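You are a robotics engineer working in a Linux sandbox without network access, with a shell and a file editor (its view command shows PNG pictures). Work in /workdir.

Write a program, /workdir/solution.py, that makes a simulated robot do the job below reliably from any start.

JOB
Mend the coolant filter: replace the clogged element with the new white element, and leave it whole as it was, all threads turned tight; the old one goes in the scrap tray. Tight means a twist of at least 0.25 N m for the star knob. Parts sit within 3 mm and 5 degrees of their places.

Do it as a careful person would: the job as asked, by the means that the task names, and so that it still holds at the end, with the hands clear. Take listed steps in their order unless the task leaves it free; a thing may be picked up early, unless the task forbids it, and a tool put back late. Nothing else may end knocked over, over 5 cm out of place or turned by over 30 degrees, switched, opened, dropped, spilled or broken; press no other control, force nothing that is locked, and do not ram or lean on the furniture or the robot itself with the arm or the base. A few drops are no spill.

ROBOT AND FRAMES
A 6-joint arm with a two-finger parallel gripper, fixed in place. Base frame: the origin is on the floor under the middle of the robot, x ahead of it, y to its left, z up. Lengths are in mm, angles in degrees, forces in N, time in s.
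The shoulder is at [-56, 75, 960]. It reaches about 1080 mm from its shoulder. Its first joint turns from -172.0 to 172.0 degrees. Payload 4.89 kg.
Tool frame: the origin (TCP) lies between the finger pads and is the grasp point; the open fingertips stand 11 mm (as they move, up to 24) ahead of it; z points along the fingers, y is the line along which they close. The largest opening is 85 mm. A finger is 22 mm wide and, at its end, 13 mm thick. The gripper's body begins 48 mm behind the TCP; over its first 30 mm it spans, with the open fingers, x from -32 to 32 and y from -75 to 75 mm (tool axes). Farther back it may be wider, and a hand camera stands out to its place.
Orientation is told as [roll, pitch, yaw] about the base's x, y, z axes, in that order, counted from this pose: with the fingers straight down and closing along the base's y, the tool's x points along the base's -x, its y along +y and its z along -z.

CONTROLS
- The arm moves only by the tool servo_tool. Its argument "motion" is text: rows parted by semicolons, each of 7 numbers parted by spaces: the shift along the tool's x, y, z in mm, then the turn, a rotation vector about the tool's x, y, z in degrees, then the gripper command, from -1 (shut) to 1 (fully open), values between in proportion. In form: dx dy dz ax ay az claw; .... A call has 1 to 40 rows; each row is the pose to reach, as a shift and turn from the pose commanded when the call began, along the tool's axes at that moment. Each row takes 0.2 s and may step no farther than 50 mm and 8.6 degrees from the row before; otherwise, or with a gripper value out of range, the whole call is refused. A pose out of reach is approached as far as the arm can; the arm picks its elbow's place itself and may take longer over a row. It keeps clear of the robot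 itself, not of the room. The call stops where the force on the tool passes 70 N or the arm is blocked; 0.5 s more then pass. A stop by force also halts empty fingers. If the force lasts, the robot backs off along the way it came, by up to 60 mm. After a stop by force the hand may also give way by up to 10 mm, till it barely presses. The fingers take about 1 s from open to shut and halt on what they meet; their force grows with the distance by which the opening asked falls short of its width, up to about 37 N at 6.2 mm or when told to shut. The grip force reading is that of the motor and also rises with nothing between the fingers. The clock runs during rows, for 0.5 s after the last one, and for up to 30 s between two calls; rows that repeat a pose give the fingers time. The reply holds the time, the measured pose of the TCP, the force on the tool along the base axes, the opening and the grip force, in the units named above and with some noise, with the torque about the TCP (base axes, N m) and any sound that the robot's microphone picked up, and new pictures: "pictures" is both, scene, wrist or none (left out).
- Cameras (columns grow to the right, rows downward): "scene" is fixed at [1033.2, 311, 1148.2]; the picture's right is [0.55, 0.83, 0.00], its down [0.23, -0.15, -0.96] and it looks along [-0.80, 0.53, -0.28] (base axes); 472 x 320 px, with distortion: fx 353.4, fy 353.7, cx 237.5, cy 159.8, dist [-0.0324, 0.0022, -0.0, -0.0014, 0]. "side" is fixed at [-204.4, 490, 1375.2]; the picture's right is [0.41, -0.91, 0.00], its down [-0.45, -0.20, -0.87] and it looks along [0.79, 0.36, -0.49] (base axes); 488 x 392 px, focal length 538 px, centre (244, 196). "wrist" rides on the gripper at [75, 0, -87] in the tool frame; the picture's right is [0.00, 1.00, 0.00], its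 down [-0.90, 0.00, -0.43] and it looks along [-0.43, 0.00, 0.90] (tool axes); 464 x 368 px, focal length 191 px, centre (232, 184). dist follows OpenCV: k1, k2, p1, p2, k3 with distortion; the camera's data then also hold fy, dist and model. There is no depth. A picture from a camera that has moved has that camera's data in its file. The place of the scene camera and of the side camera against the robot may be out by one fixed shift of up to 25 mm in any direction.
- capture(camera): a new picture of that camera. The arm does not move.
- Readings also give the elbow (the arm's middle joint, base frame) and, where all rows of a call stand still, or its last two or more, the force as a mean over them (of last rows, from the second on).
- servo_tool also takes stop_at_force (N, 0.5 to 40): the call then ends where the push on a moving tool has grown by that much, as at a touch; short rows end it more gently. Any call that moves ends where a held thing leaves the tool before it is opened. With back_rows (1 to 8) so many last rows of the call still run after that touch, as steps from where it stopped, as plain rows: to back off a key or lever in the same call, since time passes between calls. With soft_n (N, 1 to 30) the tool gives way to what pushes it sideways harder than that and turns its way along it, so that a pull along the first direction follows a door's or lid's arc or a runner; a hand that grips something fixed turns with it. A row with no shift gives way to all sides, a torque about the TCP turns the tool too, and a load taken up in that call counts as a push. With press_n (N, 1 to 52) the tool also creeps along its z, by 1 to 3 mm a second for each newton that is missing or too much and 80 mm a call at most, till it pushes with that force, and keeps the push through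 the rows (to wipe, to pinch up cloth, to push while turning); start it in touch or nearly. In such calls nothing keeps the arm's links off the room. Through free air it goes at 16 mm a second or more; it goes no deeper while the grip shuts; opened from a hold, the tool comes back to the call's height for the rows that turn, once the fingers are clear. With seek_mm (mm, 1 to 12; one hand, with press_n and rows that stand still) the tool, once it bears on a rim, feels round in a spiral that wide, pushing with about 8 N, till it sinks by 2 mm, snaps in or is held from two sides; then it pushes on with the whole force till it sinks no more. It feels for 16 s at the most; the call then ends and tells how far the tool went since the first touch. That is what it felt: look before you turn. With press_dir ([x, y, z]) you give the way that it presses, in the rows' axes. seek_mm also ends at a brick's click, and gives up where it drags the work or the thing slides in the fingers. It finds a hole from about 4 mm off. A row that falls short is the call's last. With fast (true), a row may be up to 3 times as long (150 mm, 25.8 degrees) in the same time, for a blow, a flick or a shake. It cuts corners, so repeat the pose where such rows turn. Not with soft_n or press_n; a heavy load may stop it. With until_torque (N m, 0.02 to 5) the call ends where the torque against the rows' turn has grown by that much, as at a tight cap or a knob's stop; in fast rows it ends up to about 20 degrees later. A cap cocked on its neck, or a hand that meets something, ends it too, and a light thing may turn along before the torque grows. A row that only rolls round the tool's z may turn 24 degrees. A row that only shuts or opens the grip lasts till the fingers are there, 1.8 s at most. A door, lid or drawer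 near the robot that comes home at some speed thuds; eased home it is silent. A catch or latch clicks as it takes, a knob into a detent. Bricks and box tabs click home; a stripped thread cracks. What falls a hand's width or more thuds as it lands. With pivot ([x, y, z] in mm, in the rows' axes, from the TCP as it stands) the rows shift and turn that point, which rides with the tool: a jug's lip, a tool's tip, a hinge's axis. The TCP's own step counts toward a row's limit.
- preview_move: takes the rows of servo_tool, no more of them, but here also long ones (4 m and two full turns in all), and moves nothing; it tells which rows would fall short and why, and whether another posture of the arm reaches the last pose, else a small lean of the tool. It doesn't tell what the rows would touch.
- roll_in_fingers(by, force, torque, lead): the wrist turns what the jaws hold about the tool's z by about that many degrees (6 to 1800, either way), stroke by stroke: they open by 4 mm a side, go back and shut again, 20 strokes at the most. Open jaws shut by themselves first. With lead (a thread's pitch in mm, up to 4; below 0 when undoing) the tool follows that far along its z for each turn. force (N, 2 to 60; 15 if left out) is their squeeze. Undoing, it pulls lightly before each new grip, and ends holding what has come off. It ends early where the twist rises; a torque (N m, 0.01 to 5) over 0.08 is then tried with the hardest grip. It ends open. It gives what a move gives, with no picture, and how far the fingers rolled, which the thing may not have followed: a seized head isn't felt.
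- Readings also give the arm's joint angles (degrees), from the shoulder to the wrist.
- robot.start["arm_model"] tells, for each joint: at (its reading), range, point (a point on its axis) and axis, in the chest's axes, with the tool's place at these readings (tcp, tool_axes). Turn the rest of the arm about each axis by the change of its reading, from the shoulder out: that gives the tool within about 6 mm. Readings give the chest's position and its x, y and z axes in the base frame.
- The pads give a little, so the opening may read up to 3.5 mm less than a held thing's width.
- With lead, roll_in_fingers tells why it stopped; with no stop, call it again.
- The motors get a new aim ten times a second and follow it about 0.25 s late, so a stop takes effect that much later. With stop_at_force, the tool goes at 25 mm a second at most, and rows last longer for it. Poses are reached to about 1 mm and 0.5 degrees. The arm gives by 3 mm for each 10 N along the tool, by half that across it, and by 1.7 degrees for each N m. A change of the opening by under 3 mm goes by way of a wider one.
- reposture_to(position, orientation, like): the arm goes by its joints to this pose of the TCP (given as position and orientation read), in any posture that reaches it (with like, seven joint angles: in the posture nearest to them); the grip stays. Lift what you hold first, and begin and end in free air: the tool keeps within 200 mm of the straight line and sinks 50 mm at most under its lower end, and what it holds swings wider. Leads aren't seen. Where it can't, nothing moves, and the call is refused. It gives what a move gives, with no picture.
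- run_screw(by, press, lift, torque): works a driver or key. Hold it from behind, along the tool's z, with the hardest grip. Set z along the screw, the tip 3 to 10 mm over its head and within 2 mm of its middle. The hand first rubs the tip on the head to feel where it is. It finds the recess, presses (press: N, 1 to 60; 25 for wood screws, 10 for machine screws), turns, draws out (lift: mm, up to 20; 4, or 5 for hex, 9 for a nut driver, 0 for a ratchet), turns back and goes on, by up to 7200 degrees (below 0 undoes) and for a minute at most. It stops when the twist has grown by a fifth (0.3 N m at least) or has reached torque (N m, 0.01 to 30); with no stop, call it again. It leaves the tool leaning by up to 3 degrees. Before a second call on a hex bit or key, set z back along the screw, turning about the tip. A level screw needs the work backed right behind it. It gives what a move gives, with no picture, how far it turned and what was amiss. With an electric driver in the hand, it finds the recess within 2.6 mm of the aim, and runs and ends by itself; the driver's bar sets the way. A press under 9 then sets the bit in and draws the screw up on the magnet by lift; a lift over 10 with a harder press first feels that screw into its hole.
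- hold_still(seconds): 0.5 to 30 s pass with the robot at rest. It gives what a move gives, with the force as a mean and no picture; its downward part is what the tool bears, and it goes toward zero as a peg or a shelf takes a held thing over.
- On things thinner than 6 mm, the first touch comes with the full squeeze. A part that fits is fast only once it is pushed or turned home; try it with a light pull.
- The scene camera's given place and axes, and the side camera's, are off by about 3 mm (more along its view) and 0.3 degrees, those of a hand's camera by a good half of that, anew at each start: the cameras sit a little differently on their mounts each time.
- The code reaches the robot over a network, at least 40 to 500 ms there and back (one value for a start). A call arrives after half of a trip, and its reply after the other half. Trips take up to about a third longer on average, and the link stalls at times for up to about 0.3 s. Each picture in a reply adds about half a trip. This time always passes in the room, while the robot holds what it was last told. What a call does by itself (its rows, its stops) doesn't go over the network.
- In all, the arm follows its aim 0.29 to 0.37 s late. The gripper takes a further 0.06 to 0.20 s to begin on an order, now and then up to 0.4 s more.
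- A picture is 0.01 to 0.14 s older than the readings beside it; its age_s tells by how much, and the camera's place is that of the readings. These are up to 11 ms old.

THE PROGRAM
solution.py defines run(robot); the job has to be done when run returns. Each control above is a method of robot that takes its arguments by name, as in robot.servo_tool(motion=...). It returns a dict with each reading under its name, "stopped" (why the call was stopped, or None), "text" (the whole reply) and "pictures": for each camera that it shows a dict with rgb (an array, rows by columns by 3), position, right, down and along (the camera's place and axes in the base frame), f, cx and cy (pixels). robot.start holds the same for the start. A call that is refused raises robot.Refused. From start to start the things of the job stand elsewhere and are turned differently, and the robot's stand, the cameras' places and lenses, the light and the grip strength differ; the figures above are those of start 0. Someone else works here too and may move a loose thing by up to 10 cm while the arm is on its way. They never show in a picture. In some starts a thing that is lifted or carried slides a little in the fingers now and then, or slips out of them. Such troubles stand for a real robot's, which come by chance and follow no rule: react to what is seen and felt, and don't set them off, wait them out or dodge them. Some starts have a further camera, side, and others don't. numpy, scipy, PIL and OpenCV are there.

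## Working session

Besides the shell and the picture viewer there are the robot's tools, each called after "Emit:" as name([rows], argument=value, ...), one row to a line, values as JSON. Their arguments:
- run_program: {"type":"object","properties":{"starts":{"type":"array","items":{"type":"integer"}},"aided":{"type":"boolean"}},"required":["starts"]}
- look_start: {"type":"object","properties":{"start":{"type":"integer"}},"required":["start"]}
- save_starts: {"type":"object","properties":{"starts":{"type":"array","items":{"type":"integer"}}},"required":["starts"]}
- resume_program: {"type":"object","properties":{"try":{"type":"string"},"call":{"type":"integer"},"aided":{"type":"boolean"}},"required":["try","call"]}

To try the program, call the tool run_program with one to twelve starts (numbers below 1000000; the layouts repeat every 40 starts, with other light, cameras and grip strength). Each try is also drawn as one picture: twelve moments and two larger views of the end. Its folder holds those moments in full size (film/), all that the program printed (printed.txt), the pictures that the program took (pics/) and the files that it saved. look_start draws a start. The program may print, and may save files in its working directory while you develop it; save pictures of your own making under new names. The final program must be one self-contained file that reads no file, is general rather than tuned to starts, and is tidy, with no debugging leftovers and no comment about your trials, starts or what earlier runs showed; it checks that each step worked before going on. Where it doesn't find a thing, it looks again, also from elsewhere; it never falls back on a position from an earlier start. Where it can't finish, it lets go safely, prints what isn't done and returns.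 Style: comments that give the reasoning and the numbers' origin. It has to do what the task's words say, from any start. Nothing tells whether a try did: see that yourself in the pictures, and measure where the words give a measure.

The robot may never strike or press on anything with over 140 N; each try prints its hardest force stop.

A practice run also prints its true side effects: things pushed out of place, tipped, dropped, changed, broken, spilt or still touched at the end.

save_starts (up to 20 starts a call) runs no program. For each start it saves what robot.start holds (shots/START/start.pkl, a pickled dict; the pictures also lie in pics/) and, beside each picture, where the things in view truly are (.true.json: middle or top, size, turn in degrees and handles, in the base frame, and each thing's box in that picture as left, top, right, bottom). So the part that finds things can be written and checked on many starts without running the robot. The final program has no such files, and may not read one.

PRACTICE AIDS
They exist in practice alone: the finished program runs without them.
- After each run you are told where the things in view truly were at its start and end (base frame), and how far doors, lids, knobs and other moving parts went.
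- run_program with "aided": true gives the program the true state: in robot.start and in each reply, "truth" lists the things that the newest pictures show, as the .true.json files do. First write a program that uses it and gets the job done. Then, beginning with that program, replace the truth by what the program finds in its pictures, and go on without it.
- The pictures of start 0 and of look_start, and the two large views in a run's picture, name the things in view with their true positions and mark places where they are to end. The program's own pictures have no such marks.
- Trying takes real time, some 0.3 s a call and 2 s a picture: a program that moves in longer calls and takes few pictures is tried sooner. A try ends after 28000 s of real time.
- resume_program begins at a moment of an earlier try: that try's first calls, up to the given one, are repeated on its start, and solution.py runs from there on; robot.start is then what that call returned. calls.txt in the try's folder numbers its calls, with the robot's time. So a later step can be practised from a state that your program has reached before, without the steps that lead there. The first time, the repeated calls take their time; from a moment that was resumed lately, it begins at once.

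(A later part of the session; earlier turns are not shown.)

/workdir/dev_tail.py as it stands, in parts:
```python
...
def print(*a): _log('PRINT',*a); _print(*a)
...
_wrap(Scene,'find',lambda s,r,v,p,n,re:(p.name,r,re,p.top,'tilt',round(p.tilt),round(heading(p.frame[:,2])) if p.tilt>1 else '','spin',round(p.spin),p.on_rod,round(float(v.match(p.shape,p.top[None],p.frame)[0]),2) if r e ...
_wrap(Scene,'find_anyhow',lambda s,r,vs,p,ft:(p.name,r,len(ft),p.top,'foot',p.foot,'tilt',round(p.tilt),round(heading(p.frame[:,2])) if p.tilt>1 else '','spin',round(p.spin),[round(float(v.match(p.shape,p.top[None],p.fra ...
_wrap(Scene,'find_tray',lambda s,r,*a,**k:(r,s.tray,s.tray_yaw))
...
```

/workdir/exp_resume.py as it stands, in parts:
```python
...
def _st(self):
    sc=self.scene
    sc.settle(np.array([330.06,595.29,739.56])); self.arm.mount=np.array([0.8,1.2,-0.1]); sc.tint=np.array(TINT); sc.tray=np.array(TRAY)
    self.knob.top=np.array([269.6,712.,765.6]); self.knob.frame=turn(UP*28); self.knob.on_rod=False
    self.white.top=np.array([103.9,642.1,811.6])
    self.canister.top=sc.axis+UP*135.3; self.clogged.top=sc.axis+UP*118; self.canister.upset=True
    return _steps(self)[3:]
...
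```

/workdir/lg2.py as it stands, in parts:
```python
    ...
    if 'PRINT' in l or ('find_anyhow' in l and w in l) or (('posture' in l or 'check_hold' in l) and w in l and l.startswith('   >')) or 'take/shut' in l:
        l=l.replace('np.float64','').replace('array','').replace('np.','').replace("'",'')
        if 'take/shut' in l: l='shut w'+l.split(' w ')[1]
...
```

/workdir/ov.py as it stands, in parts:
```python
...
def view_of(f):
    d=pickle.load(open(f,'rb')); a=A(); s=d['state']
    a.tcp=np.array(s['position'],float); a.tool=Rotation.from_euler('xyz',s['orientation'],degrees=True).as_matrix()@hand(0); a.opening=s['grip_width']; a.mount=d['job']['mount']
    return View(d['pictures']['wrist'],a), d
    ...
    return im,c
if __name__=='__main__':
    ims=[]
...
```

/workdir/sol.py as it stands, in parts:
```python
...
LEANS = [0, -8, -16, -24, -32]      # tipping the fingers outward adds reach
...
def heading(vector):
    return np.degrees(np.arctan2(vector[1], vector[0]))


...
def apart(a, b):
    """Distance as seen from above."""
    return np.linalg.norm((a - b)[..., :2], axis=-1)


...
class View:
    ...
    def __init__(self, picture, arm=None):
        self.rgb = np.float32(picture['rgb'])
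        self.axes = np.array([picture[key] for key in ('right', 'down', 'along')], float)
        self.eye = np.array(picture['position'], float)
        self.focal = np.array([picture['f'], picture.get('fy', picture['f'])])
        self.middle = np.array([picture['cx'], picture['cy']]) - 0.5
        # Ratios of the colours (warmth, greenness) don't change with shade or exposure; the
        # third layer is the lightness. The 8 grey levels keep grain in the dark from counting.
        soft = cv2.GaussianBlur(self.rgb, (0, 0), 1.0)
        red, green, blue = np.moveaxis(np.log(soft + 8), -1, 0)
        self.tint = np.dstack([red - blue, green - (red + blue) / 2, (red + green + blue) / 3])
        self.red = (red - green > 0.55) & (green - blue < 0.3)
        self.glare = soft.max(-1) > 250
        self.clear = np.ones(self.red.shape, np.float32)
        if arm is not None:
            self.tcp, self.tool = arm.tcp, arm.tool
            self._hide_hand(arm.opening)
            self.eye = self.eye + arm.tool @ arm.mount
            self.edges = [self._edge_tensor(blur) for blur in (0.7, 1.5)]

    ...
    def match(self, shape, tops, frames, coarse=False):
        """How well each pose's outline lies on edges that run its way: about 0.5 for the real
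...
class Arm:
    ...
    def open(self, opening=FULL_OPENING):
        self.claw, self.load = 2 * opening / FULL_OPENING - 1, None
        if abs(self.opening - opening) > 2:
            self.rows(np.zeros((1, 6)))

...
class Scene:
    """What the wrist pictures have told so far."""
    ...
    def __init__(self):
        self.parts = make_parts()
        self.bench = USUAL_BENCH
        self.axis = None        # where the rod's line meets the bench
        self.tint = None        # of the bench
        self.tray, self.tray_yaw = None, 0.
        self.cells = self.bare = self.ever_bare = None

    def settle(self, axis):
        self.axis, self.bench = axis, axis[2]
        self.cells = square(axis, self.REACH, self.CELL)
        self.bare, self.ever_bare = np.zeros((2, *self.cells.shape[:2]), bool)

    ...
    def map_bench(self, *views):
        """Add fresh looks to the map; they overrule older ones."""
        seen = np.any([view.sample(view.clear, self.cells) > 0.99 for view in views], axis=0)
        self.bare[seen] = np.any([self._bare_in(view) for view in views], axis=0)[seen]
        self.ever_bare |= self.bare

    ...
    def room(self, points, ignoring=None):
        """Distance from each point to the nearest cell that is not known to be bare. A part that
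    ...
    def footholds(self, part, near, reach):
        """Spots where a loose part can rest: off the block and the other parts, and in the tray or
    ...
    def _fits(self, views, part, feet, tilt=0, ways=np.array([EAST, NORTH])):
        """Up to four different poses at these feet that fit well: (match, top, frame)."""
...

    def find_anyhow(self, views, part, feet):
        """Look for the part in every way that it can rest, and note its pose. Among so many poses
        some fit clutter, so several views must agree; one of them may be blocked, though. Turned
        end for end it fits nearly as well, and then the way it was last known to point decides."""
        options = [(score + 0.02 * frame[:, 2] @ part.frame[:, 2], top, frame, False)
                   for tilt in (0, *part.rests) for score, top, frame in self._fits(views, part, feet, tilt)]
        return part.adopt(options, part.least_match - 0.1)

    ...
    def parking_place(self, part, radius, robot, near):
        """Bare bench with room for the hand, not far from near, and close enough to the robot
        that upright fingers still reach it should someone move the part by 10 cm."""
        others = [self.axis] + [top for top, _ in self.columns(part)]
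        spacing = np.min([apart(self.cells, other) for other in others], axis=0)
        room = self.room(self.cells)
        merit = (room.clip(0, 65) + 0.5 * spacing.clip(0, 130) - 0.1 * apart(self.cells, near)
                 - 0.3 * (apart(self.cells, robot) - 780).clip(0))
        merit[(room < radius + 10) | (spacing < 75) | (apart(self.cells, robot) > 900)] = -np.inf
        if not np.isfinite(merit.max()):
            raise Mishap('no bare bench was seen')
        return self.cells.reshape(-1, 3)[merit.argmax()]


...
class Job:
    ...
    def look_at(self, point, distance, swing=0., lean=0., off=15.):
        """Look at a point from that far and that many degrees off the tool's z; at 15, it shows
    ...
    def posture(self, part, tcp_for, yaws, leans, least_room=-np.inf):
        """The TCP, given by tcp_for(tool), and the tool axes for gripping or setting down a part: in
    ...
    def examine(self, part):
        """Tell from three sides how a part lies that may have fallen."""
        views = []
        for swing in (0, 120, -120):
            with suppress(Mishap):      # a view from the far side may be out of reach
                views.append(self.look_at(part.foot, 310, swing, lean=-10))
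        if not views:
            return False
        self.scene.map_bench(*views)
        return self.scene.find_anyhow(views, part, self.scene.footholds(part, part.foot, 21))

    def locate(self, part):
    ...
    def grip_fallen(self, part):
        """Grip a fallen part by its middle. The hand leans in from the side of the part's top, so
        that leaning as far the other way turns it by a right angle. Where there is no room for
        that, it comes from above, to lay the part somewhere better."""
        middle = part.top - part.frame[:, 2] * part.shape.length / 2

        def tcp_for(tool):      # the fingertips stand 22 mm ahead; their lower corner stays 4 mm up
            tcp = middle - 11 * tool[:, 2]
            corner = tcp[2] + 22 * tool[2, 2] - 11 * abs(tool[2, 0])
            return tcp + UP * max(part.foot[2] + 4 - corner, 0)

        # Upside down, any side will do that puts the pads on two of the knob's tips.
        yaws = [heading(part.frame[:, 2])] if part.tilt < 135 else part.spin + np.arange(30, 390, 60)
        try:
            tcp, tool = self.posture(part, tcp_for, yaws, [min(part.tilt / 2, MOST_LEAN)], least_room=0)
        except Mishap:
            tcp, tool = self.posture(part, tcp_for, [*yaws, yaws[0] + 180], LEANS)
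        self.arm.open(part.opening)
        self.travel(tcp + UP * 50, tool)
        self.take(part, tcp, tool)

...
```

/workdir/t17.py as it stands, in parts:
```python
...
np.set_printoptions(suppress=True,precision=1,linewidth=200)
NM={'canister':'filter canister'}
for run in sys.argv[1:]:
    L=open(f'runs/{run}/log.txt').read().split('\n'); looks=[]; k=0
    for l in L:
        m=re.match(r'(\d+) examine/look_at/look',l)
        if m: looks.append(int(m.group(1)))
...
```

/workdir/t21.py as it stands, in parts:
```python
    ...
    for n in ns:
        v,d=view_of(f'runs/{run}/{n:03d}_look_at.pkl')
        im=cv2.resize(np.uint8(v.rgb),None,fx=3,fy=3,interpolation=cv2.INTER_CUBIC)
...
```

View /workdir/v/m.png

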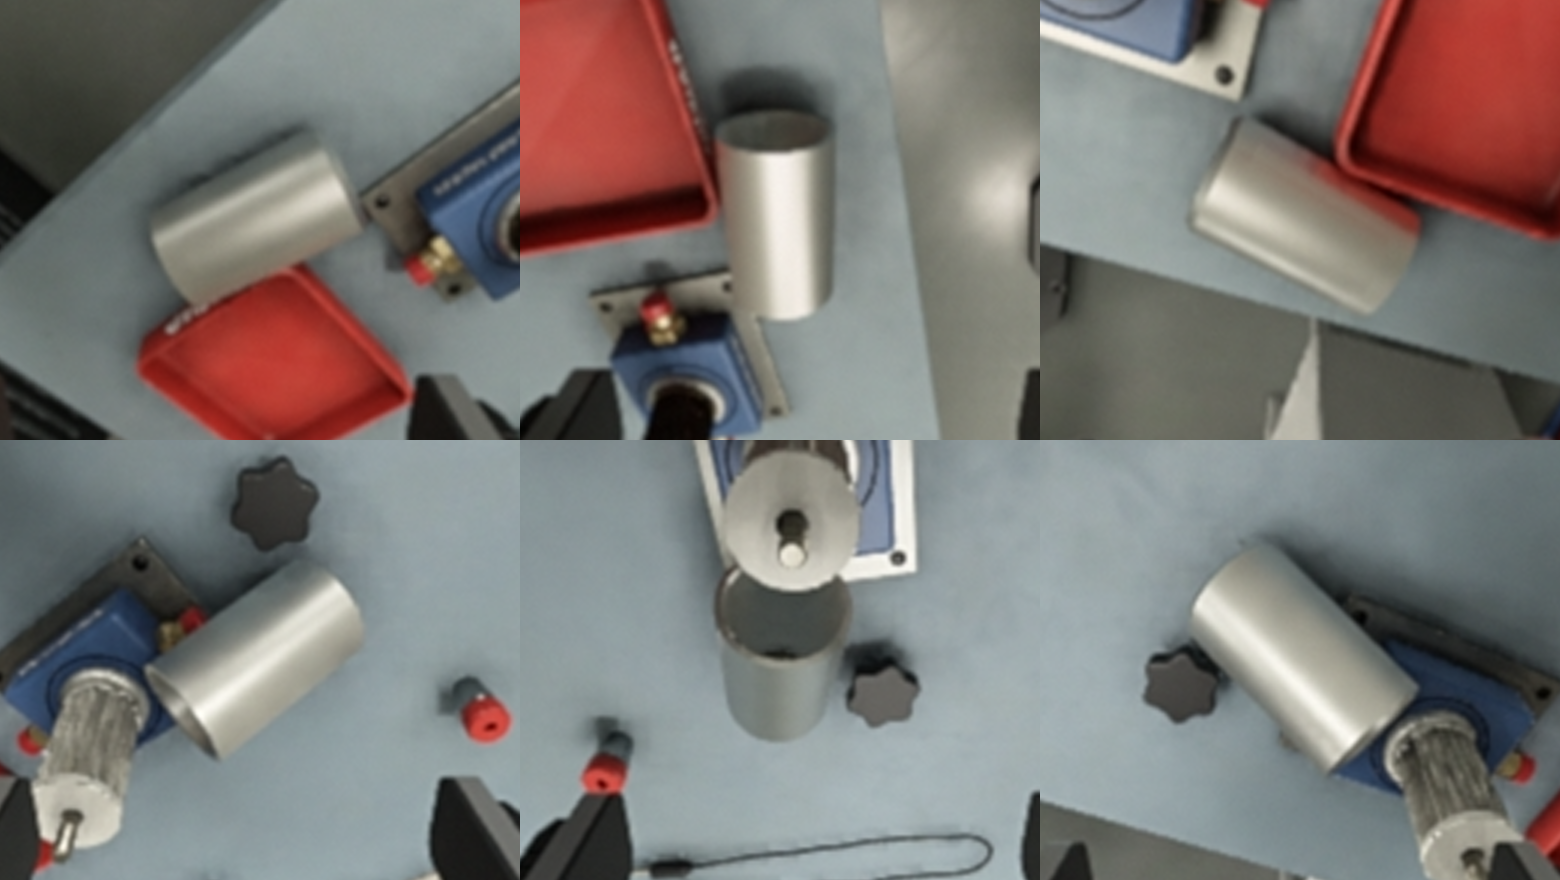

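```bash
cd /workdir && cat > t22.py <<'E'
# replay examine() fits offline with propped tilts
from ov import *
import glob,re,time
from multiprocessing import Pool
np.set_printoptions(suppress=True,precision=1,linewidth=200)
NM={'canister':'filter canister'}
def one(run):
    out=[]
    L=open(f'runs/{run}/log.txt').read().split('\n'); looks=[]; k=0
    for l in L:
        m=re.match(r'(\d+) examine/look_at/look',l)
        if m: looks.append(int(m.group(1)))
        m=re.search(r"find_anyhow \('([^']*)', \S+ (\d+), .*?'foot', array\((\[[^]]*\])\), 'tilt', (\d+), ([^,]*)",l)
        if m and looks:
            if 'knob' in m.group(1): looks=[]; continue
            vs=[view_of(f'runs/{run}/{n:03d}_look_at.pkl') for n in looks]; looks=[]; d=vs[0][1]; j=d['job']; k+=1
            if k>4: break
            sc=Scene(); sc.settle(j['axis']); sc.tint=j['tint']; sc.tray=j['tray']; sc.bare[:]=True
            p=[p for p in sc.parts if p.name==m.group(1)][0]; p.upset=True; V=[v for v,_ in vs]; t=time.time()
            feet=sc.footholds(p,np.array(eval(m.group(3))),24)
            best=lambda tilts: max([(round(s,2),int(np.degrees(np.arccos(f[2,2]))),int(heading(f[:,2])),(top-f[:,2]*p.height/2).round(0)) for tilt in tilts for s,top,f in sc._fits(V,p,feet,tilt)],key=lambda x:x[0],default=(0,0,0,0))
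            T=[t for t in d['truth'] if t['name']==NM.get(p.name,p.name)]
            T=T[0] if T else {}
            out.append(f"{run} {p.name[:5]} T {T.get('centre')} {T.get('tilt')} | rest {best((0,*p.rests))} | propped {best((60,75,105,120))}".replace('np.float64','').replace('array','').replace('np.float32',''))
    return out
if __name__=='__main__':
    runs=[os.path.basename(os.path.dirname(f)) for f in sorted(glob.glob('runs/0[12][0-9]_*/log.txt')) if 'examine/look_at' in open(f).read()] if (os:=__import__('os')) else 0
    runs=[r for r in runs if r>='019']
    with Pool(4) as P:
        for o in P.map(one,runs): print(*o,sep='\n') if o else 0
E
nproc; OMP_NUM_THREADS=1 timeout 570 python t22.py
```

```text
2
019_start31 canis T [517.0, 546.0, 787.0] 0 | rest ((0.46), 0, 17, ([516., 546., 786.])) | propped ((0.12), 60, 118, ([515., 539., 787.]))
019_start31 canis T [517.0, 546.0, 787.0] 0 | rest ((0.46), 0, 16, ([516., 546., 786.])) | propped ((0.12), 59, 118, ([514., 538., 787.]))
019_start31 canis T [517.0, 546.0, 787.0] 0 | rest ((0.47), 0, 15, ([516., 546., 786.])) | propped ((0.14), 104, -91, ([530., 538., 777.]))
019_start31 canis T [517.0, 546.0, 787.0] 0 | rest ((0.45), 0, -40, ([516., 546., 786.])) | propped ((0.12), 105, -89, ([529., 533., 777.]))
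019_start33 canis T [439.0, 548.0, 787.0] 0 | rest ((0.45), 0, 14, ([438., 548., 786.])) | propped ((0.13), 74, -27, ([430., 538., 778.]))
019_start33 canis T [439.0, 548.0, 787.0] 0 | rest ((0.46), 0, -21, ([438., 548., 786.])) | propped ((0.12), 60, -125, ([442., 553., 787.]))
019_start33 canis T [439.0, 548.0, 787.0] 0 | rest ((0.45), 0, 21, ([438., 548., 786.])) | propped ((0.13), 74, -28, ([430., 538., 778.]))
019_start33 canis T [439.0, 548.0, 787.0] 0 | rest ((0.45), 0, 21, ([438., 548., 786.])) | propped ((0.13), 75, -29, ([430., 538., 778.]))
019_start37 canis T [502.0, 645.0, 787.0] 0 | rest ((0.44), 1, 19, ([502., 645., 787.])) | propped ((0.13), 74, 90, ([513., 643., 778.]))
019_start37 canis T [502.0, 645.0, 787.0] 0 | rest ((0.44), 1, -3, ([501., 645., 787.])) | propped ((0.13), 74, 89, ([514., 642., 778.]))
019_start37 canis T [502.0, 645.0, 787.0] 0 | rest ((0.44), 0, 12, ([501., 645., 787.])) | propped ((0.17), 75, 89, ([466., 654., 778.]))
019_start37 canis T [502.0, 645.0, 787.0] 0 | rest ((0.44), 0, 22, ([502., 645., 787.])) | propped ((0.12), 74, 92, ([514., 644., 778.]))
019_start39 white T [543.0, -620.0, 776.0] 0 | rest ((0.55), 0, -38, ([ 543., -620.,  776.])) | propped ((0.18), 120, 166, ([ 537., -628.,  775.]))
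020_start70 canis T [737.0, 363.0, 768.0] 90 | rest ((0.35), 89, -171, ([737., 363., 767.])) | propped ((0.18), 104, 15, ([740., 360., 777.]))
020_start70 canis T [737.0, 363.0, 768.0] 90 | rest ((0.34), 89, -171, ([737., 362., 767.])) | propped ((0.18), 105, 14, ([741., 359., 777.]))
020_start70 canis T [638.0, 383.0, 768.0] 90 | rest ((0.33), 90, -56, ([638., 383., 767.])) | propped ((0.21), 104, -58, ([639., 386., 777.]))
021_start37 clogg T [586.0, 786.0, 764.0] 90 | rest ((0.37), 89, -178, ([577., 786., 764.])) | propped ((0.31), 76, 156, ([582., 783., 771.]))
021_start37 clogg T [586.0, 786.0, 764.0] 90 | rest ((0.38), 89, -179, ([577., 786., 763.])) | propped ((0.32), 76, 155, ([582., 783., 771.]))
023_start77 canis T [516.0, 682.0, 768.0] 90 | rest ((0.31), 89, -106, ([516., 682., 767.])) | propped ((0.17), 105, -95, ([514., 686., 777.]))
023_start77 canis T [516.0, 682.0, 768.0] 90 | rest ((0.32), 89, -105, ([516., 682., 767.])) | propped ((0.17), 104, 162, ([542., 662., 777.]))
023_start79 canis T [668.0, -447.0, 786.0] 123 | rest ((0.13), 90, -10, ([ 608., -422.,  767.])) | propped ((0.13), 103, -14, ([ 604., -418.,  776.]))
023_start79 canis T [668.0, -447.0, 786.0] 123 | rest ((0.13), 90, 77, ([ 662., -441.,  768.])) | propped ((0.32), 120, 76, ([ 668., -447.,  785.]))
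023_start79 canis T [668.0, -447.0, 786.0] 123 | rest ((0.12), 90, -27, ([ 608., -414.,  768.])) | propped ((0.13), 59, 9, ([ 602., -445.,  787.]))
023_start79 canis T [668.0, -447.0, 786.0] 123 | rest ((0.13), 89, -29, ([ 603., -440.,  768.])) | propped ((0.13), 59, 9, ([ 601., -423.,  787.]))
023_start81 white T [471.0, 580.0, 760.0] 90 | rest ((0.4), 89, 123, ([471., 580., 759.])) | propped ((0.26), 79, 124, ([470., 581., 766.]))
023_start81 white T [373.0, 588.0, 760.0] 90 | rest ((0.41), 89, 131, ([374., 588., 759.])) | propped ((0.25), 80, 133, ([372., 590., 765.]))
023_start81 white T [473.0, 593.0, 759.0] 90 | rest ((0.42), 89, 125, ([472., 593., 759.])) | propped ((0.25), 79, 126, ([472., 595., 766.]))
023_start81 white T [377.0, 595.0, 759.0] 90 | rest ((0.41), 89, -47, ([377., 596., 759.])) | propped ((0.24), 104, -46, ([374., 594., 768.]))
023_start82 canis T [535.0, 560.0, 767.0] 90 | rest ((0.13), 89, 90, ([572., 533., 767.])) | propped ((0.14), 105, 86, ([611., 544., 777.]))
023_start82 canis T [535.0, 560.0, 767.0] 90 | rest ((0.29), 90, 168, ([535., 559., 767.])) | propped ((0.18), 104, 165, ([538., 565., 776.]))
023_start82 canis T [535.0, 560.0, 767.0] 90 | rest ((0.12), 89, 89, ([581., 533., 767.])) | propped ((0.13), 105, 87, ([611., 545., 777.]))
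023_start82 canis T [535.0, 560.0, 767.0] 90 | rest ((0.13), 95, 169, ([631., 542., 770.])) | propped ((0.14), 105, 86, ([612., 544., 777.]))
023_start83 canis T [637.0, -286.0, 768.0] 90 | rest ((0.14), 90, 99, ([714., -82., 767.])) | propped ((0.15), 74, 91, ([693., -77., 778.]))
023_start83 canis T [637.0, -286.0, 768.0] 90 | rest ((0.13), 89, 97, ([741., -80., 767.])) | propped ((0.14), 60, -88, ([745., -35., 787.]))
023_start83 canis T [637.0, -286.0, 768.0] 90 | rest ((0.27), 89, 178, ([ 637., -286.,  767.])) | propped ((0.16), 75, 178, ([ 634., -284.,  778.]))
024_start78 canis T [171.0, 591.0, 768.0] 90 | rest ((0.34), 90, 135, ([171., 592., 767.])) | propped ((0.22), 104, -42, ([180., 596., 777.]))
024_start78 canis T [171.0, 591.0, 768.0] 90 | rest ((0.35), 89, 135, ([171., 593., 767.])) | propped ((0.22), 104, -44, ([180., 596., 777.]))
```

```bash
cd /workdir && python - <<'E'
s=open('sol.py').read()
def rep(old,new):
    global s
    assert s.count(old)==1,(s.count(old),old); s=s.replace(old,new)
rep("""    def find_anyhow(self, views, part, feet):
""","""    def find_anyhow(self, views, part, feet, more_tilts=()):
""")
rep("""                   for tilt in (0, *part.rests) for score, top, frame in self._fits(views, part, feet, tilt)]
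""","""                   for tilt in (0, *part.rests, *more_tilts)
                   for score, top, frame in self._fits(views, part, feet, tilt)]
""")
rep("""        for swing in (0, 120, -120):
            with suppress(Mishap):      # a view from the far side may be out of reach
                views.append(self.look_at(part.foot, 310, swing, lean=-10))
        if not views:
            return False
        self.scene.map_bench(*views)
        return self.scene.find_anyhow(views, part, self.scene.footholds(part, part.foot, 21))
""","""        for swing in (0, 120, -120, -50, 50):
            with suppress(Mishap):      # a view from the far side may be out of reach
                if len(views) < 3:
                    views.append(self.look_at(part.foot, 310, swing, lean=-10))
        if len(views) < 2:
            return False
        self.scene.map_bench(*views)
        propped = () if part is self.knob else (60, 75, 105, 120)   # with one end on the block or the tray
        return self.scene.find_anyhow(views, part, self.scene.footholds(part, part.foot, 24), propped)
""")
rep("""        self.cells = self.bare = self.ever_bare = None
""","""        self.cells = self.bare = self.ever_bare = None
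        self.cramped = []       # spots at which a leaning hand had no room
""")
rep("""        merit = (room.clip(0, 65) + 0.5 * spacing.clip(0, 130) - 0.1 * apart(self.cells, near)
                 - 0.3 * (apart(self.cells, robot) - 780).clip(0))
""","""        merit = (room.clip(0, radius + 45) + 0.5 * spacing.clip(0, 130) - 0.1 * apart(self.cells, near)
                 - 0.3 * (apart(self.cells, robot) - 780).clip(0)
                 - 0.5 * sum((130 - apart(self.cells, spot)).clip(0) for spot in self.cramped))
""")
rep("""        middle = part.top - part.frame[:, 2] * part.shape.length / 2

        def tcp_for""","""        # Where a finger has met something beside the middle, it tries nearer to either end.
        bumps = sum(apart(place, part.foot) < 50 for place, _ in self.bumps)
        middle = part.top - part.frame[:, 2] * part.shape.length * (0.5, 0.25, 0.75)[bumps % 3]

        def tcp_for""")
rep("""        except Mishap:
            tcp, tool = self.posture(part, tcp_for, [*yaws, yaws[0] + 180], LEANS)
""","""        except Mishap:
            self.scene.cramped.append(part.foot)
            tcp, tool = self.posture(part, tcp_for, [*yaws, yaws[0] + 180], LEANS)
""")
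open('sol.py','w').write(s)
E
awk 'length>120' sol.py; python -c "import sol"; cat sol.py dev_tail.py exp_slip.py > solution.py
```

```text
(no output)
```

Emit:
run_program(starts=[79,81,82,86,87,88,89,90], aided=true)

```text
start 79: the program ran to its end; ended at 472 s after 232 calls; force stops 0; side effects: none; picture: runs/025_start79/film.png
truly, at the start (base frame, mm): white element middle [555.0, -542.0, 776.0], turned -37.0 degrees; filter canister middle [645.0, -530.0, 827.0], turned -90.0 degrees; star knob middle [645.0, -530.0, 887.0], turned -90.0 degrees; filter scrap tray top [655.0, -700.0, 744.0], turned -90.0 degrees
truly, at the end (base frame, mm): white element middle [646.0, -529.0, 822.0], turned -31.0 degrees; filter canister middle [645.0, -530.0, 827.0], turned -89.0 degrees; star knob middle [645.0, -530.0, 887.0], turned 104.0 degrees; clogged element middle [658.0, -698.0, 780.0], turned -96.0 degrees; filter scrap tray top [655.0, -700.0, 744.0], turned -90.0 degrees; scrap tray middle [655.0, -700.0, 755.0], turned -90.0 degrees; yellow-ringed collet middle [845.0, -615.0, 760.0], turned -92.0 degrees; red-ringed collet middle [785.0, -375.0, 760.0], turned -92.0 degrees
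The canister: a pose is out of reach; looking again.
The filter is mended.

start 81: the program crashed; ended at 385 s after 149 calls; force stops 0; side effects: none; picture: runs/025_start81/film.png
truly, at the start (base frame, mm): white element middle [366.0, 851.0, 776.0], turned -62.0 degrees; filter canister middle [380.0, 695.0, 827.0], turned 0.0 degrees; star knob middle [380.0, 695.0, 887.0], turned 0.0 degrees; filter scrap tray top [550.0, 705.0, 744.0], turned 0.0 degrees
truly, at the end (base frame, mm): white element middle [469.0, 580.0, 760.0], turned 26.0 degrees; filter canister middle [185.0, 759.0, 787.0], turned 15.0 degrees; star knob middle [249.0, 672.0, 753.0], turned -136.0 degrees; clogged element middle [545.0, 705.0, 780.0], turned -10.0 degrees; filter scrap tray top [550.0, 705.0, 744.0], turned 0.0 degrees; scrap tray middle [550.0, 705.0, 755.0], turned 0.0 degrees; yellow-ringed collet middle [465.0, 895.0, 760.0], turned -2.0 degrees; red-ringed collet middle [225.0, 835.0, 760.0], turned -2.0 degrees; black air tube middle [90.0, 707.0, 743.0]
SABOTAGE white element [460. 595. 739.]
The white element: it slipped out of the fingers; looking again.
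Traceback (most recent call last):
  File "solution.py", line 1221, in run
    try: _run(_Proxy(robot))
         ~~~~^^^^^^^^^^^^^^^
  File "solution.py", line 1169, in run
    steps[0][1]()
    ~~~~~~~~~~~^^
  File "solution.py", line 1158, in <lambda>
    ('fit the white element', lambda: self.bring(self.white, self.fit, self.seated, filter_only)),
                                      ~~~~~~~~~~^^^^^^^^^^^^^^^^^^^^^^^^^^^^^^^^^^^^^^^^^^^^^^^^
  File "solution.py", line 1111, in bring
    self.locate(part)
    ~~~~~~~~~~~^^^^^^
  File "solution.py", line 825, in locate
    if self.examine(part):
       ~~~~~~~~~~~~^^^^^^
  File "solution.py", line 807, in examine
    return self.scene.find_anyhow(views, part, self.scene.footholds(part, part.foot, 24), propped)
           ~~~~~~~~~~~~~~~~~~~~~~^^^^^^^^^^^^^^^^^^^^^^^^^^^^^^^^^^^^^^^^^^^^^^^^^^^^^^^^^^^^^^^^^
  File "solution.py", line 1206, in w
    t=time.process_time(); r=f(self,*a,**k); _log('   >',name,post(self,r,*a,**k),'cpu %.1f'%(time.process_time()-t)); return r
                                                              ~~~~^^^^^^^^^^^^^^^
TypeError: <lambda>() takes 5 positional arguments but 6 were given

start 82: the program ran to its end; ended at 278 s after 111 calls; force stops 0; side effects: canister on the floor; picture: runs/025_start82/film.png
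truly, at the start (base frame, mm): white element middle [258.0, 619.0, 776.0], turned -84.0 degrees; filter canister middle [430.0, 645.0, 827.0], turned 0.0 degrees; star knob middle [430.0, 645.0, 887.0], turned 0.0 degrees; filter scrap tray top [600.0, 655.0, 744.0], turned 0.0 degrees; scrap tray middle [600.0, 655.0, 755.0], turned 0.0 degrees
truly, at the end (base frame, mm): white element middle [258.0, 619.0, 776.0], turned -84.0 degrees; filter canister middle [459.0, 888.0, 28.0], turned -65.0 degrees; star knob middle [324.0, 729.0, 753.0], turned -79.0 degrees; clogged element middle [430.0, 645.0, 822.0], turned 0.0 degrees; filter scrap tray top [600.0, 655.0, 744.0], turned 0.0 degrees; red-ringed collet middle [275.0, 785.0, 760.0], turned -2.0 degrees; black air tube middle [140.0, 657.0, 743.0]; black tube plug middle [159.0, 791.0, 747.0], turned 0.0 degrees; black tube plug middle [121.0, 791.0, 747.0], turned 0.0 degrees; green air tube middle [68.0, 662.0, 743.0]; green tube plug middle [87.0, 791.0, 747.0], turned 0.0 degrees; green tube plug middle [49.0, 791.0, 747.0], turned 0.0 degrees; filter leaflet middle [423.0, 987.0, 873.0], turned -1.0 degrees
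SABOTAGE canister [515. 545. 739.]
The canister: it slipped out of the fingers; looking again.
Stopped, as the canister was not found. Not done: take off the canister, scrap the clogged element, fit the white element, fit the canister, tighten the knob, check that the clogged element is still in the tray.

start 86: the program crashed; ended at 381 s after 167 calls; force stops 0; side effects: none; picture: runs/025_start86/film.png
truly, at the start (base frame, mm): white element middle [303.0, 737.0, 776.0], turned 32.0 degrees; filter canister middle [380.0, 645.0, 827.0], turned 0.0 degrees; star knob middle [380.0, 645.0, 887.0], turned 0.0 degrees; filter scrap tray top [550.0, 655.0, 744.0], turned 0.0 degrees
truly, at the end (base frame, mm): white element middle [381.0, 644.0, 822.0], turned 43.0 degrees; filter canister middle [416.0, 837.0, 768.0], turned 46.0 degrees; star knob middle [250.0, 617.0, 753.0], turned -137.0 degrees; filter scrap tray top [550.0, 655.0, 744.0], turned 0.0 degrees; yellow-ringed collet middle [465.0, 845.0, 760.0], turned -2.0 degrees; filter leaflet middle [345.0, 1003.0, 873.0], turned 8.0 degrees; red-ringed collet middle [225.0, 785.0, 760.0], turned -2.0 degrees; scrap tray middle [550.0, 655.0, 755.0], turned 0.0 degrees; black tube plug middle [109.0, 791.0, 747.0], turned 0.0 degrees; black tube plug middle [71.0, 791.0, 747.0], turned 0.0 degrees; black air tube middle [90.0, 657.0, 743.0]; green tube plug middle [37.0, 791.0, 747.0], turned 0.0 degrees; green tube plug middle [-1.0, 791.0, 747.0], turned 0.0 degrees
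SABOTAGE canister [385. 780. 739.]
The canister: it slipped out of the fingers; looking again.
Looking for the canister: no pose gives that view.
Looking for the canister: no pose gives that view.
Traceback (most recent call last):
  File "solution.py", line 1221, in run
    try: _run(_Proxy(robot))
         ~~~~^^^^^^^^^^^^^^^
  File "solution.py", line 1169, in run
    steps[0][1]()
    ~~~~~~~~~~~^^
  File "solution.py", line 1159, in <lambda>
    ('fit the canister', lambda: self.bring(self.canister, self.fit, self.seated, filter_only)),
                                 ~~~~~~~~~~^^^^^^^^^^^^^^^^^^^^^^^^^^^^^^^^^^^^^^^^^^^^^^^^^^^
  File "solution.py", line 1111, in bring
    self.locate(part)
    ~~~~~~~~~~~^^^^^^
  File "solution.py", line 825, in locate
    if self.examine(part):
       ~~~~~~~~~~~~^^^^^^
  File "solution.py", line 807, in examine
    return self.scene.find_anyhow(views, part, self.scene.footholds(part, part.foot, 24), propped)
           ~~~~~~~~~~~~~~~~~~~~~~^^^^^^^^^^^^^^^^^^^^^^^^^^^^^^^^^^^^^^^^^^^^^^^^^^^^^^^^^^^^^^^^^
  File "solution.py", line 1206, in w
    t=time.process_time(); r=f(self,*a,**k); _log('   >',name,post(self,r,*a,**k),'cpu %.1f'%(time.process_time()-t)); return r
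                                                              ~~~~^^^^^^^^^^^^^^^
TypeError: <lambda>() takes 5 positional arguments but 6 were given

start 87: the program ran to its end; ended at 494 s after 232 calls; force stops 0; side effects: none; picture: runs/025_start87/film.png
truly, at the start (base frame, mm): white element middle [271.0, -620.0, 776.0], turned -175.0 degrees; filter canister middle [223.0, -760.0, 827.0], turned -135.0 degrees; star knob middle [223.0, -760.0, 887.0], turned -135.0 degrees; filter scrap tray top [110.0, -887.0, 744.0], turned -135.0 degrees
truly, at the end (base frame, mm): white element middle [222.0, -761.0, 822.0], turned 178.0 degrees; filter canister middle [223.0, -761.0, 827.0], turned -138.0 degrees; star knob middle [223.0, -760.0, 887.0], turned -172.0 degrees; clogged element middle [108.0, -890.0, 780.0], turned -72.0 degrees; filter scrap tray top [110.0, -888.0, 744.0], turned -135.0 degrees; scrap tray middle [110.0, -888.0, 755.0], turned -135.0 degrees; yellow-ringed collet middle [304.0, -962.0, 760.0], turned -137.0 degrees
SABOTAGE clogged element [ 328. -845.  740.]
The clogged element: it slipped out of the fingers; looking again.
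The filter is mended.

start 88: the program crashed; ended at 386 s after 189 calls; force stops 0; side effects: none; picture: runs/025_start88/film.png
truly, at the start (base frame, mm): white element middle [354.0, 589.0, 776.0], turned 150.0 degrees; filter canister middle [530.0, 645.0, 827.0], turned 0.0 degrees; star knob middle [530.0, 645.0, 887.0], turned 0.0 degrees; filter scrap tray top [700.0, 655.0, 744.0], turned 0.0 degrees
truly, at the end (base frame, mm): white element middle [529.0, 645.0, 822.0], turned 148.0 degrees; filter canister middle [531.0, 645.0, 827.0], turned 8.0 degrees; star knob middle [363.0, 635.0, 756.0], turned 13.0 degrees; clogged element middle [695.0, 656.0, 780.0], turned -7.0 degrees; filter scrap tray top [700.0, 655.0, 744.0], turned 0.0 degrees; red-ringed collet middle [375.0, 785.0, 760.0], turned -2.0 degrees; black air tube middle [240.0, 657.0, 743.0]; black tube plug middle [259.0, 791.0, 747.0], turned 0.0 degrees; black tube plug middle [221.0, 791.0, 747.0], turned 0.0 degrees; green air tube middle [168.0, 662.0, 743.0]; green tube plug middle [187.0, 791.0, 747.0], turned 0.0 degrees; green tube plug middle [149.0, 791.0, 747.0], turned 0.0 degrees; yellow-ringed collet middle [615.0, 845.0, 760.0], turned -2.0 degrees; filter leaflet middle [519.0, 1021.0, 873.0], turned -2.0 degrees; scrap tray middle [700.0, 655.0, 755.0], turned 0.0 degrees
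The white element: it is no longer where it was; looking again.
SABOTAGE star knob [385. 595. 740.]
The star knob: it slipped out of the fingers; looking again.
Traceback (most recent call last):
  File "solution.py", line 1221, in run
    try: _run(_Proxy(robot))
         ~~~~^^^^^^^^^^^^^^^
  File "solution.py", line 1169, in run
    steps[0][1]()
    ~~~~~~~~~~~^^
  File "solution.py", line 1160, in <lambda>
    ('tighten the knob', lambda: self.bring(self.knob, self.screw_on, fastened, filter_only)),
                                 ~~~~~~~~~~^^^^^^^^^^^^^^^^^^^^^^^^^^^^^^^^^^^^^^^^^^^^^^^^^
  File "solution.py", line 1111, in bring
    self.locate(part)
    ~~~~~~~~~~~^^^^^^
  File "solution.py", line 822, in locate
    if part is not self.knob or part.on_rod or not part.upset or self.examine(part):
                                                                 ~~~~~~~~~~~~^^^^^^
  File "solution.py", line 807, in examine
    return self.scene.find_anyhow(views, part, self.scene.footholds(part, part.foot, 24), propped)
           ~~~~~~~~~~~~~~~~~~~~~~^^^^^^^^^^^^^^^^^^^^^^^^^^^^^^^^^^^^^^^^^^^^^^^^^^^^^^^^^^^^^^^^^
  File "solution.py", line 1206, in w
    t=time.process_time(); r=f(self,*a,**k); _log('   >',name,post(self,r,*a,**k),'cpu %.1f'%(time.process_time()-t)); return r
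                                                              ~~~~^^^^^^^^^^^^^^^
TypeError: <lambda>() takes 5 positional arguments but 6 were given

start 89: the program crashed; ended at 276 s after 110 calls; force stops 0; side effects: none; picture: runs/025_start89/film.png
truly, at the start (base frame, mm): white element middle [445.0, 814.0, 776.0], turned -105.0 degrees; filter canister middle [430.0, 645.0, 827.0], turned 0.0 degrees; star knob middle [430.0, 645.0, 887.0], turned 0.0 degrees; filter scrap tray top [600.0, 655.0, 744.0], turned 0.0 degrees
truly, at the end (base frame, mm): white element middle [445.0, 814.0, 776.0], turned -105.0 degrees; filter canister middle [237.0, 723.0, 768.0], turned 62.0 degrees; star knob middle [300.0, 627.0, 753.0], turned -141.0 degrees; clogged element middle [430.0, 645.0, 822.0], turned 0.0 degrees; filter scrap tray top [600.0, 655.0, 744.0], turned 0.0 degrees; red-ringed collet middle [275.0, 785.0, 760.0], turned -2.0 degrees; black tube plug middle [159.0, 791.0, 747.0], turned 0.0 degrees; black tube plug middle [121.0, 791.0, 747.0], turned 0.0 degrees; green tube plug middle [87.0, 791.0, 747.0], turned 0.0 degrees; black air tube middle [140.0, 657.0, 743.0]; green tube plug middle [49.0, 791.0, 747.0], turned 0.0 degrees; green air tube middle [68.0, 662.0, 743.0]; yellow-ringed collet middle [515.0, 845.0, 760.0], turned -2.0 degrees; filter leaflet middle [505.0, 1020.0, 873.0], turned 6.0 degrees; air tube chart middle [-130.0, 1054.0, 963.0], turned 0.0 degrees
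SABOTAGE canister [235. 710. 739.]
The canister: it slipped out of the fingers; looking again.
Traceback (most recent call last):
  File "solution.py", line 1221, in run
    try: _run(_Proxy(robot))
         ~~~~^^^^^^^^^^^^^^^
  File "solution.py", line 1169, in run
    steps[0][1]()
    ~~~~~~~~~~~^^
  File "solution.py", line 1156, in <lambda>
    ('take off the canister', lambda: self.bring(self.canister, self.park, aside, list)),
                                      ~~~~~~~~~~^^^^^^^^^^^^^^^^^^^^^^^^^^^^^^^^^^^^^^^
  File "solution.py", line 1111, in bring
    self.locate(part)
    ~~~~~~~~~~~^^^^^^
  File "solution.py", line 825, in locate
    if self.examine(part):
       ~~~~~~~~~~~~^^^^^^
  File "solution.py", line 807, in examine
    return self.scene.find_anyhow(views, part, self.scene.footholds(part, part.foot, 24), propped)
           ~~~~~~~~~~~~~~~~~~~~~~^^^^^^^^^^^^^^^^^^^^^^^^^^^^^^^^^^^^^^^^^^^^^^^^^^^^^^^^^^^^^^^^^
  File "solution.py", line 1206, in w
    t=time.process_time(); r=f(self,*a,**k); _log('   >',name,post(self,r,*a,**k),'cpu %.1f'%(time.process_time()-t)); return r
                                                              ~~~~^^^^^^^^^^^^^^^
TypeError: <lambda>() takes 5 positional arguments but 6 were given

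start 90: the program crashed; ended at 370 s after 168 calls; force stops 0; side effects: none; picture: runs/025_start90/film.png
truly, at the start (base frame, mm): white element middle [252.0, 749.0, 776.0], turned 4.0 degrees; filter canister middle [380.0, 695.0, 827.0], turned 0.0 degrees; star knob middle [380.0, 695.0, 887.0], turned 0.0 degrees; filter scrap tray top [550.0, 705.0, 744.0], turned 0.0 degrees; black air tube middle [90.0, 707.0, 743.0]
truly, at the end (base frame, mm): white element middle [380.0, 694.0, 822.0], turned 9.0 degrees; filter canister middle [221.0, 744.0, 768.0], turned -94.0 degrees; star knob middle [266.0, 616.0, 753.0], turned -108.0 degrees; clogged element middle [548.0, 707.0, 780.0], turned -10.0 degrees; filter scrap tray top [550.0, 705.0, 744.0], turned 0.0 degrees; red-ringed collet middle [225.0, 835.0, 760.0], turned -2.0 degrees; black tube plug middle [109.0, 841.0, 747.0], turned 0.0 degrees; black air tube middle [90.0, 707.0, 743.0]; black tube plug middle [71.0, 841.0, 747.0], turned 0.0 degrees; green tube plug middle [37.0, 841.0, 747.0], turned 0.0 degrees; green air tube middle [18.0, 712.0, 743.0]; green tube plug middle [-1.0, 841.0, 747.0], turned 0.0 degrees; yellow-ringed collet middle [465.0, 895.0, 760.0], turned -2.0 degrees; filter leaflet middle [395.0, 1082.0, 873.0], turned -4.0 degrees; scrap tray middle [550.0, 705.0, 755.0], turned 0.0 degrees
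SABOTAGE canister [225. 740. 740.]
The canister: it slipped out of the fingers; looking again.
Traceback (most recent call last):
  File "solution.py", line 1221, in run
    try: _run(_Proxy(robot))
         ~~~~^^^^^^^^^^^^^^^
  File "solution.py", line 1169, in run
    steps[0][1]()
    ~~~~~~~~~~~^^
  File "solution.py", line 1159, in <lambda>
    ('fit the canister', lambda: self.bring(self.canister, self.fit, self.seated, filter_only)),
                                 ~~~~~~~~~~^^^^^^^^^^^^^^^^^^^^^^^^^^^^^^^^^^^^^^^^^^^^^^^^^^^
  File "solution.py", line 1111, in bring
    self.locate(part)
    ~~~~~~~~~~~^^^^^^
  File "solution.py", line 825, in locate
    if self.examine(part):
       ~~~~~~~~~~~~^^^^^^
  File "solution.py", line 807, in examine
    return self.scene.find_anyhow(views, part, self.scene.footholds(part, part.foot, 24), propped)
           ~~~~~~~~~~~~~~~~~~~~~~^^^^^^^^^^^^^^^^^^^^^^^^^^^^^^^^^^^^^^^^^^^^^^^^^^^^^^^^^^^^^^^^^
  File "solution.py", line 1206, in w
    t=time.process_time(); r=f(self,*a,**k); _log('   >',name,post(self,r,*a,**k),'cpu %.1f'%(time.process_time()-t)); return r
                                                              ~~~~^^^^^^^^^^^^^^^
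TypeError: <lambda>() takes 5 positional arguments but 6 were given
```

```bash
cd /workdir && sed -i "s/lambda s,r,vs,p,ft:(p.name/lambda s,r,vs,p,ft,*m:(p.name/" dev_tail.py && grep -n -B8 -A6 "out of reach" runs/025_start79/log.txt | grep -v TRUTH | cut -c1-170; cat sol.py dev_tail.py exp_slip.py > solution.py
```

```text
252-   > find ('canister', np.True_, 12, array([ 571.2, -343.9,  833.6]), 'tilt', 0, '', 'spin', 7, False, 0.41) cpu 0.1
253-145 grip/take/move 297.0 [571.1, -344.4, 817.5] [0.3, -0.1, -34.0] F [0.0, 0.5, 0.5] Mz -0.01 w 77.9 
254-146 grip/take/shut 299.2 [571.1, -344.4, 817.7] [0.3, -0.1, -34.0] F [0.01, -0.13, 0.22] Mz 0.03 w 55.1 
255-147 lift/rise/move 301.8 [570.6, -345.0, 991.5] [0.3, -0.1, -34.0] F [0.0, 0.1, -1.7] Mz -0.02 w 55.1 
256-148 lift/check_hold/look 302.8 [570.7, -345.1, 991.5] [0.3, -0.1, -34.0] F [-0.01, 0.09, -1.95] Mz -0.02 w 55.1 
258-   > check_hold ('canister', array([  0.2,   0. , -15.9]), np.float64(-0.1), array([ 570.4, -345. , 1007.4])) cpu 0.2
259-   > parking_place (array([ 785. , -490.1,  739.6]), np.float32(85.0)) cpu 0.0
260:PRINT The canister: a pose is out of reach; looking again.
261-149 lift/check_hold/look 304.1 [570.7, -345.1, 991.5] [0.3, -0.1, -34.0] F [0.03, -0.02, -2.07] Mz 0.01 w 55.1 
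263-   > check_hold ('canister', array([  0.2,   0. , -15.9]), np.float64(-0.1), array([ 570.4, -345. , 1007.4])) cpu 0.2
264-   > parking_place (array([ 550. , -435.1,  739.6]), np.float32(53.953495)) cpu 0.0
265-   > posture ('canister', 45, 0, 'room', np.float64(21.5)) cpu 0.2
266-150 carry/place_top/move 306.4 [550.6, -435.4, 991.6] [0.1, 0.0, 3.0] F [-0.3, 0.5, -2.3] Mz -0.02 w 55.1 
```

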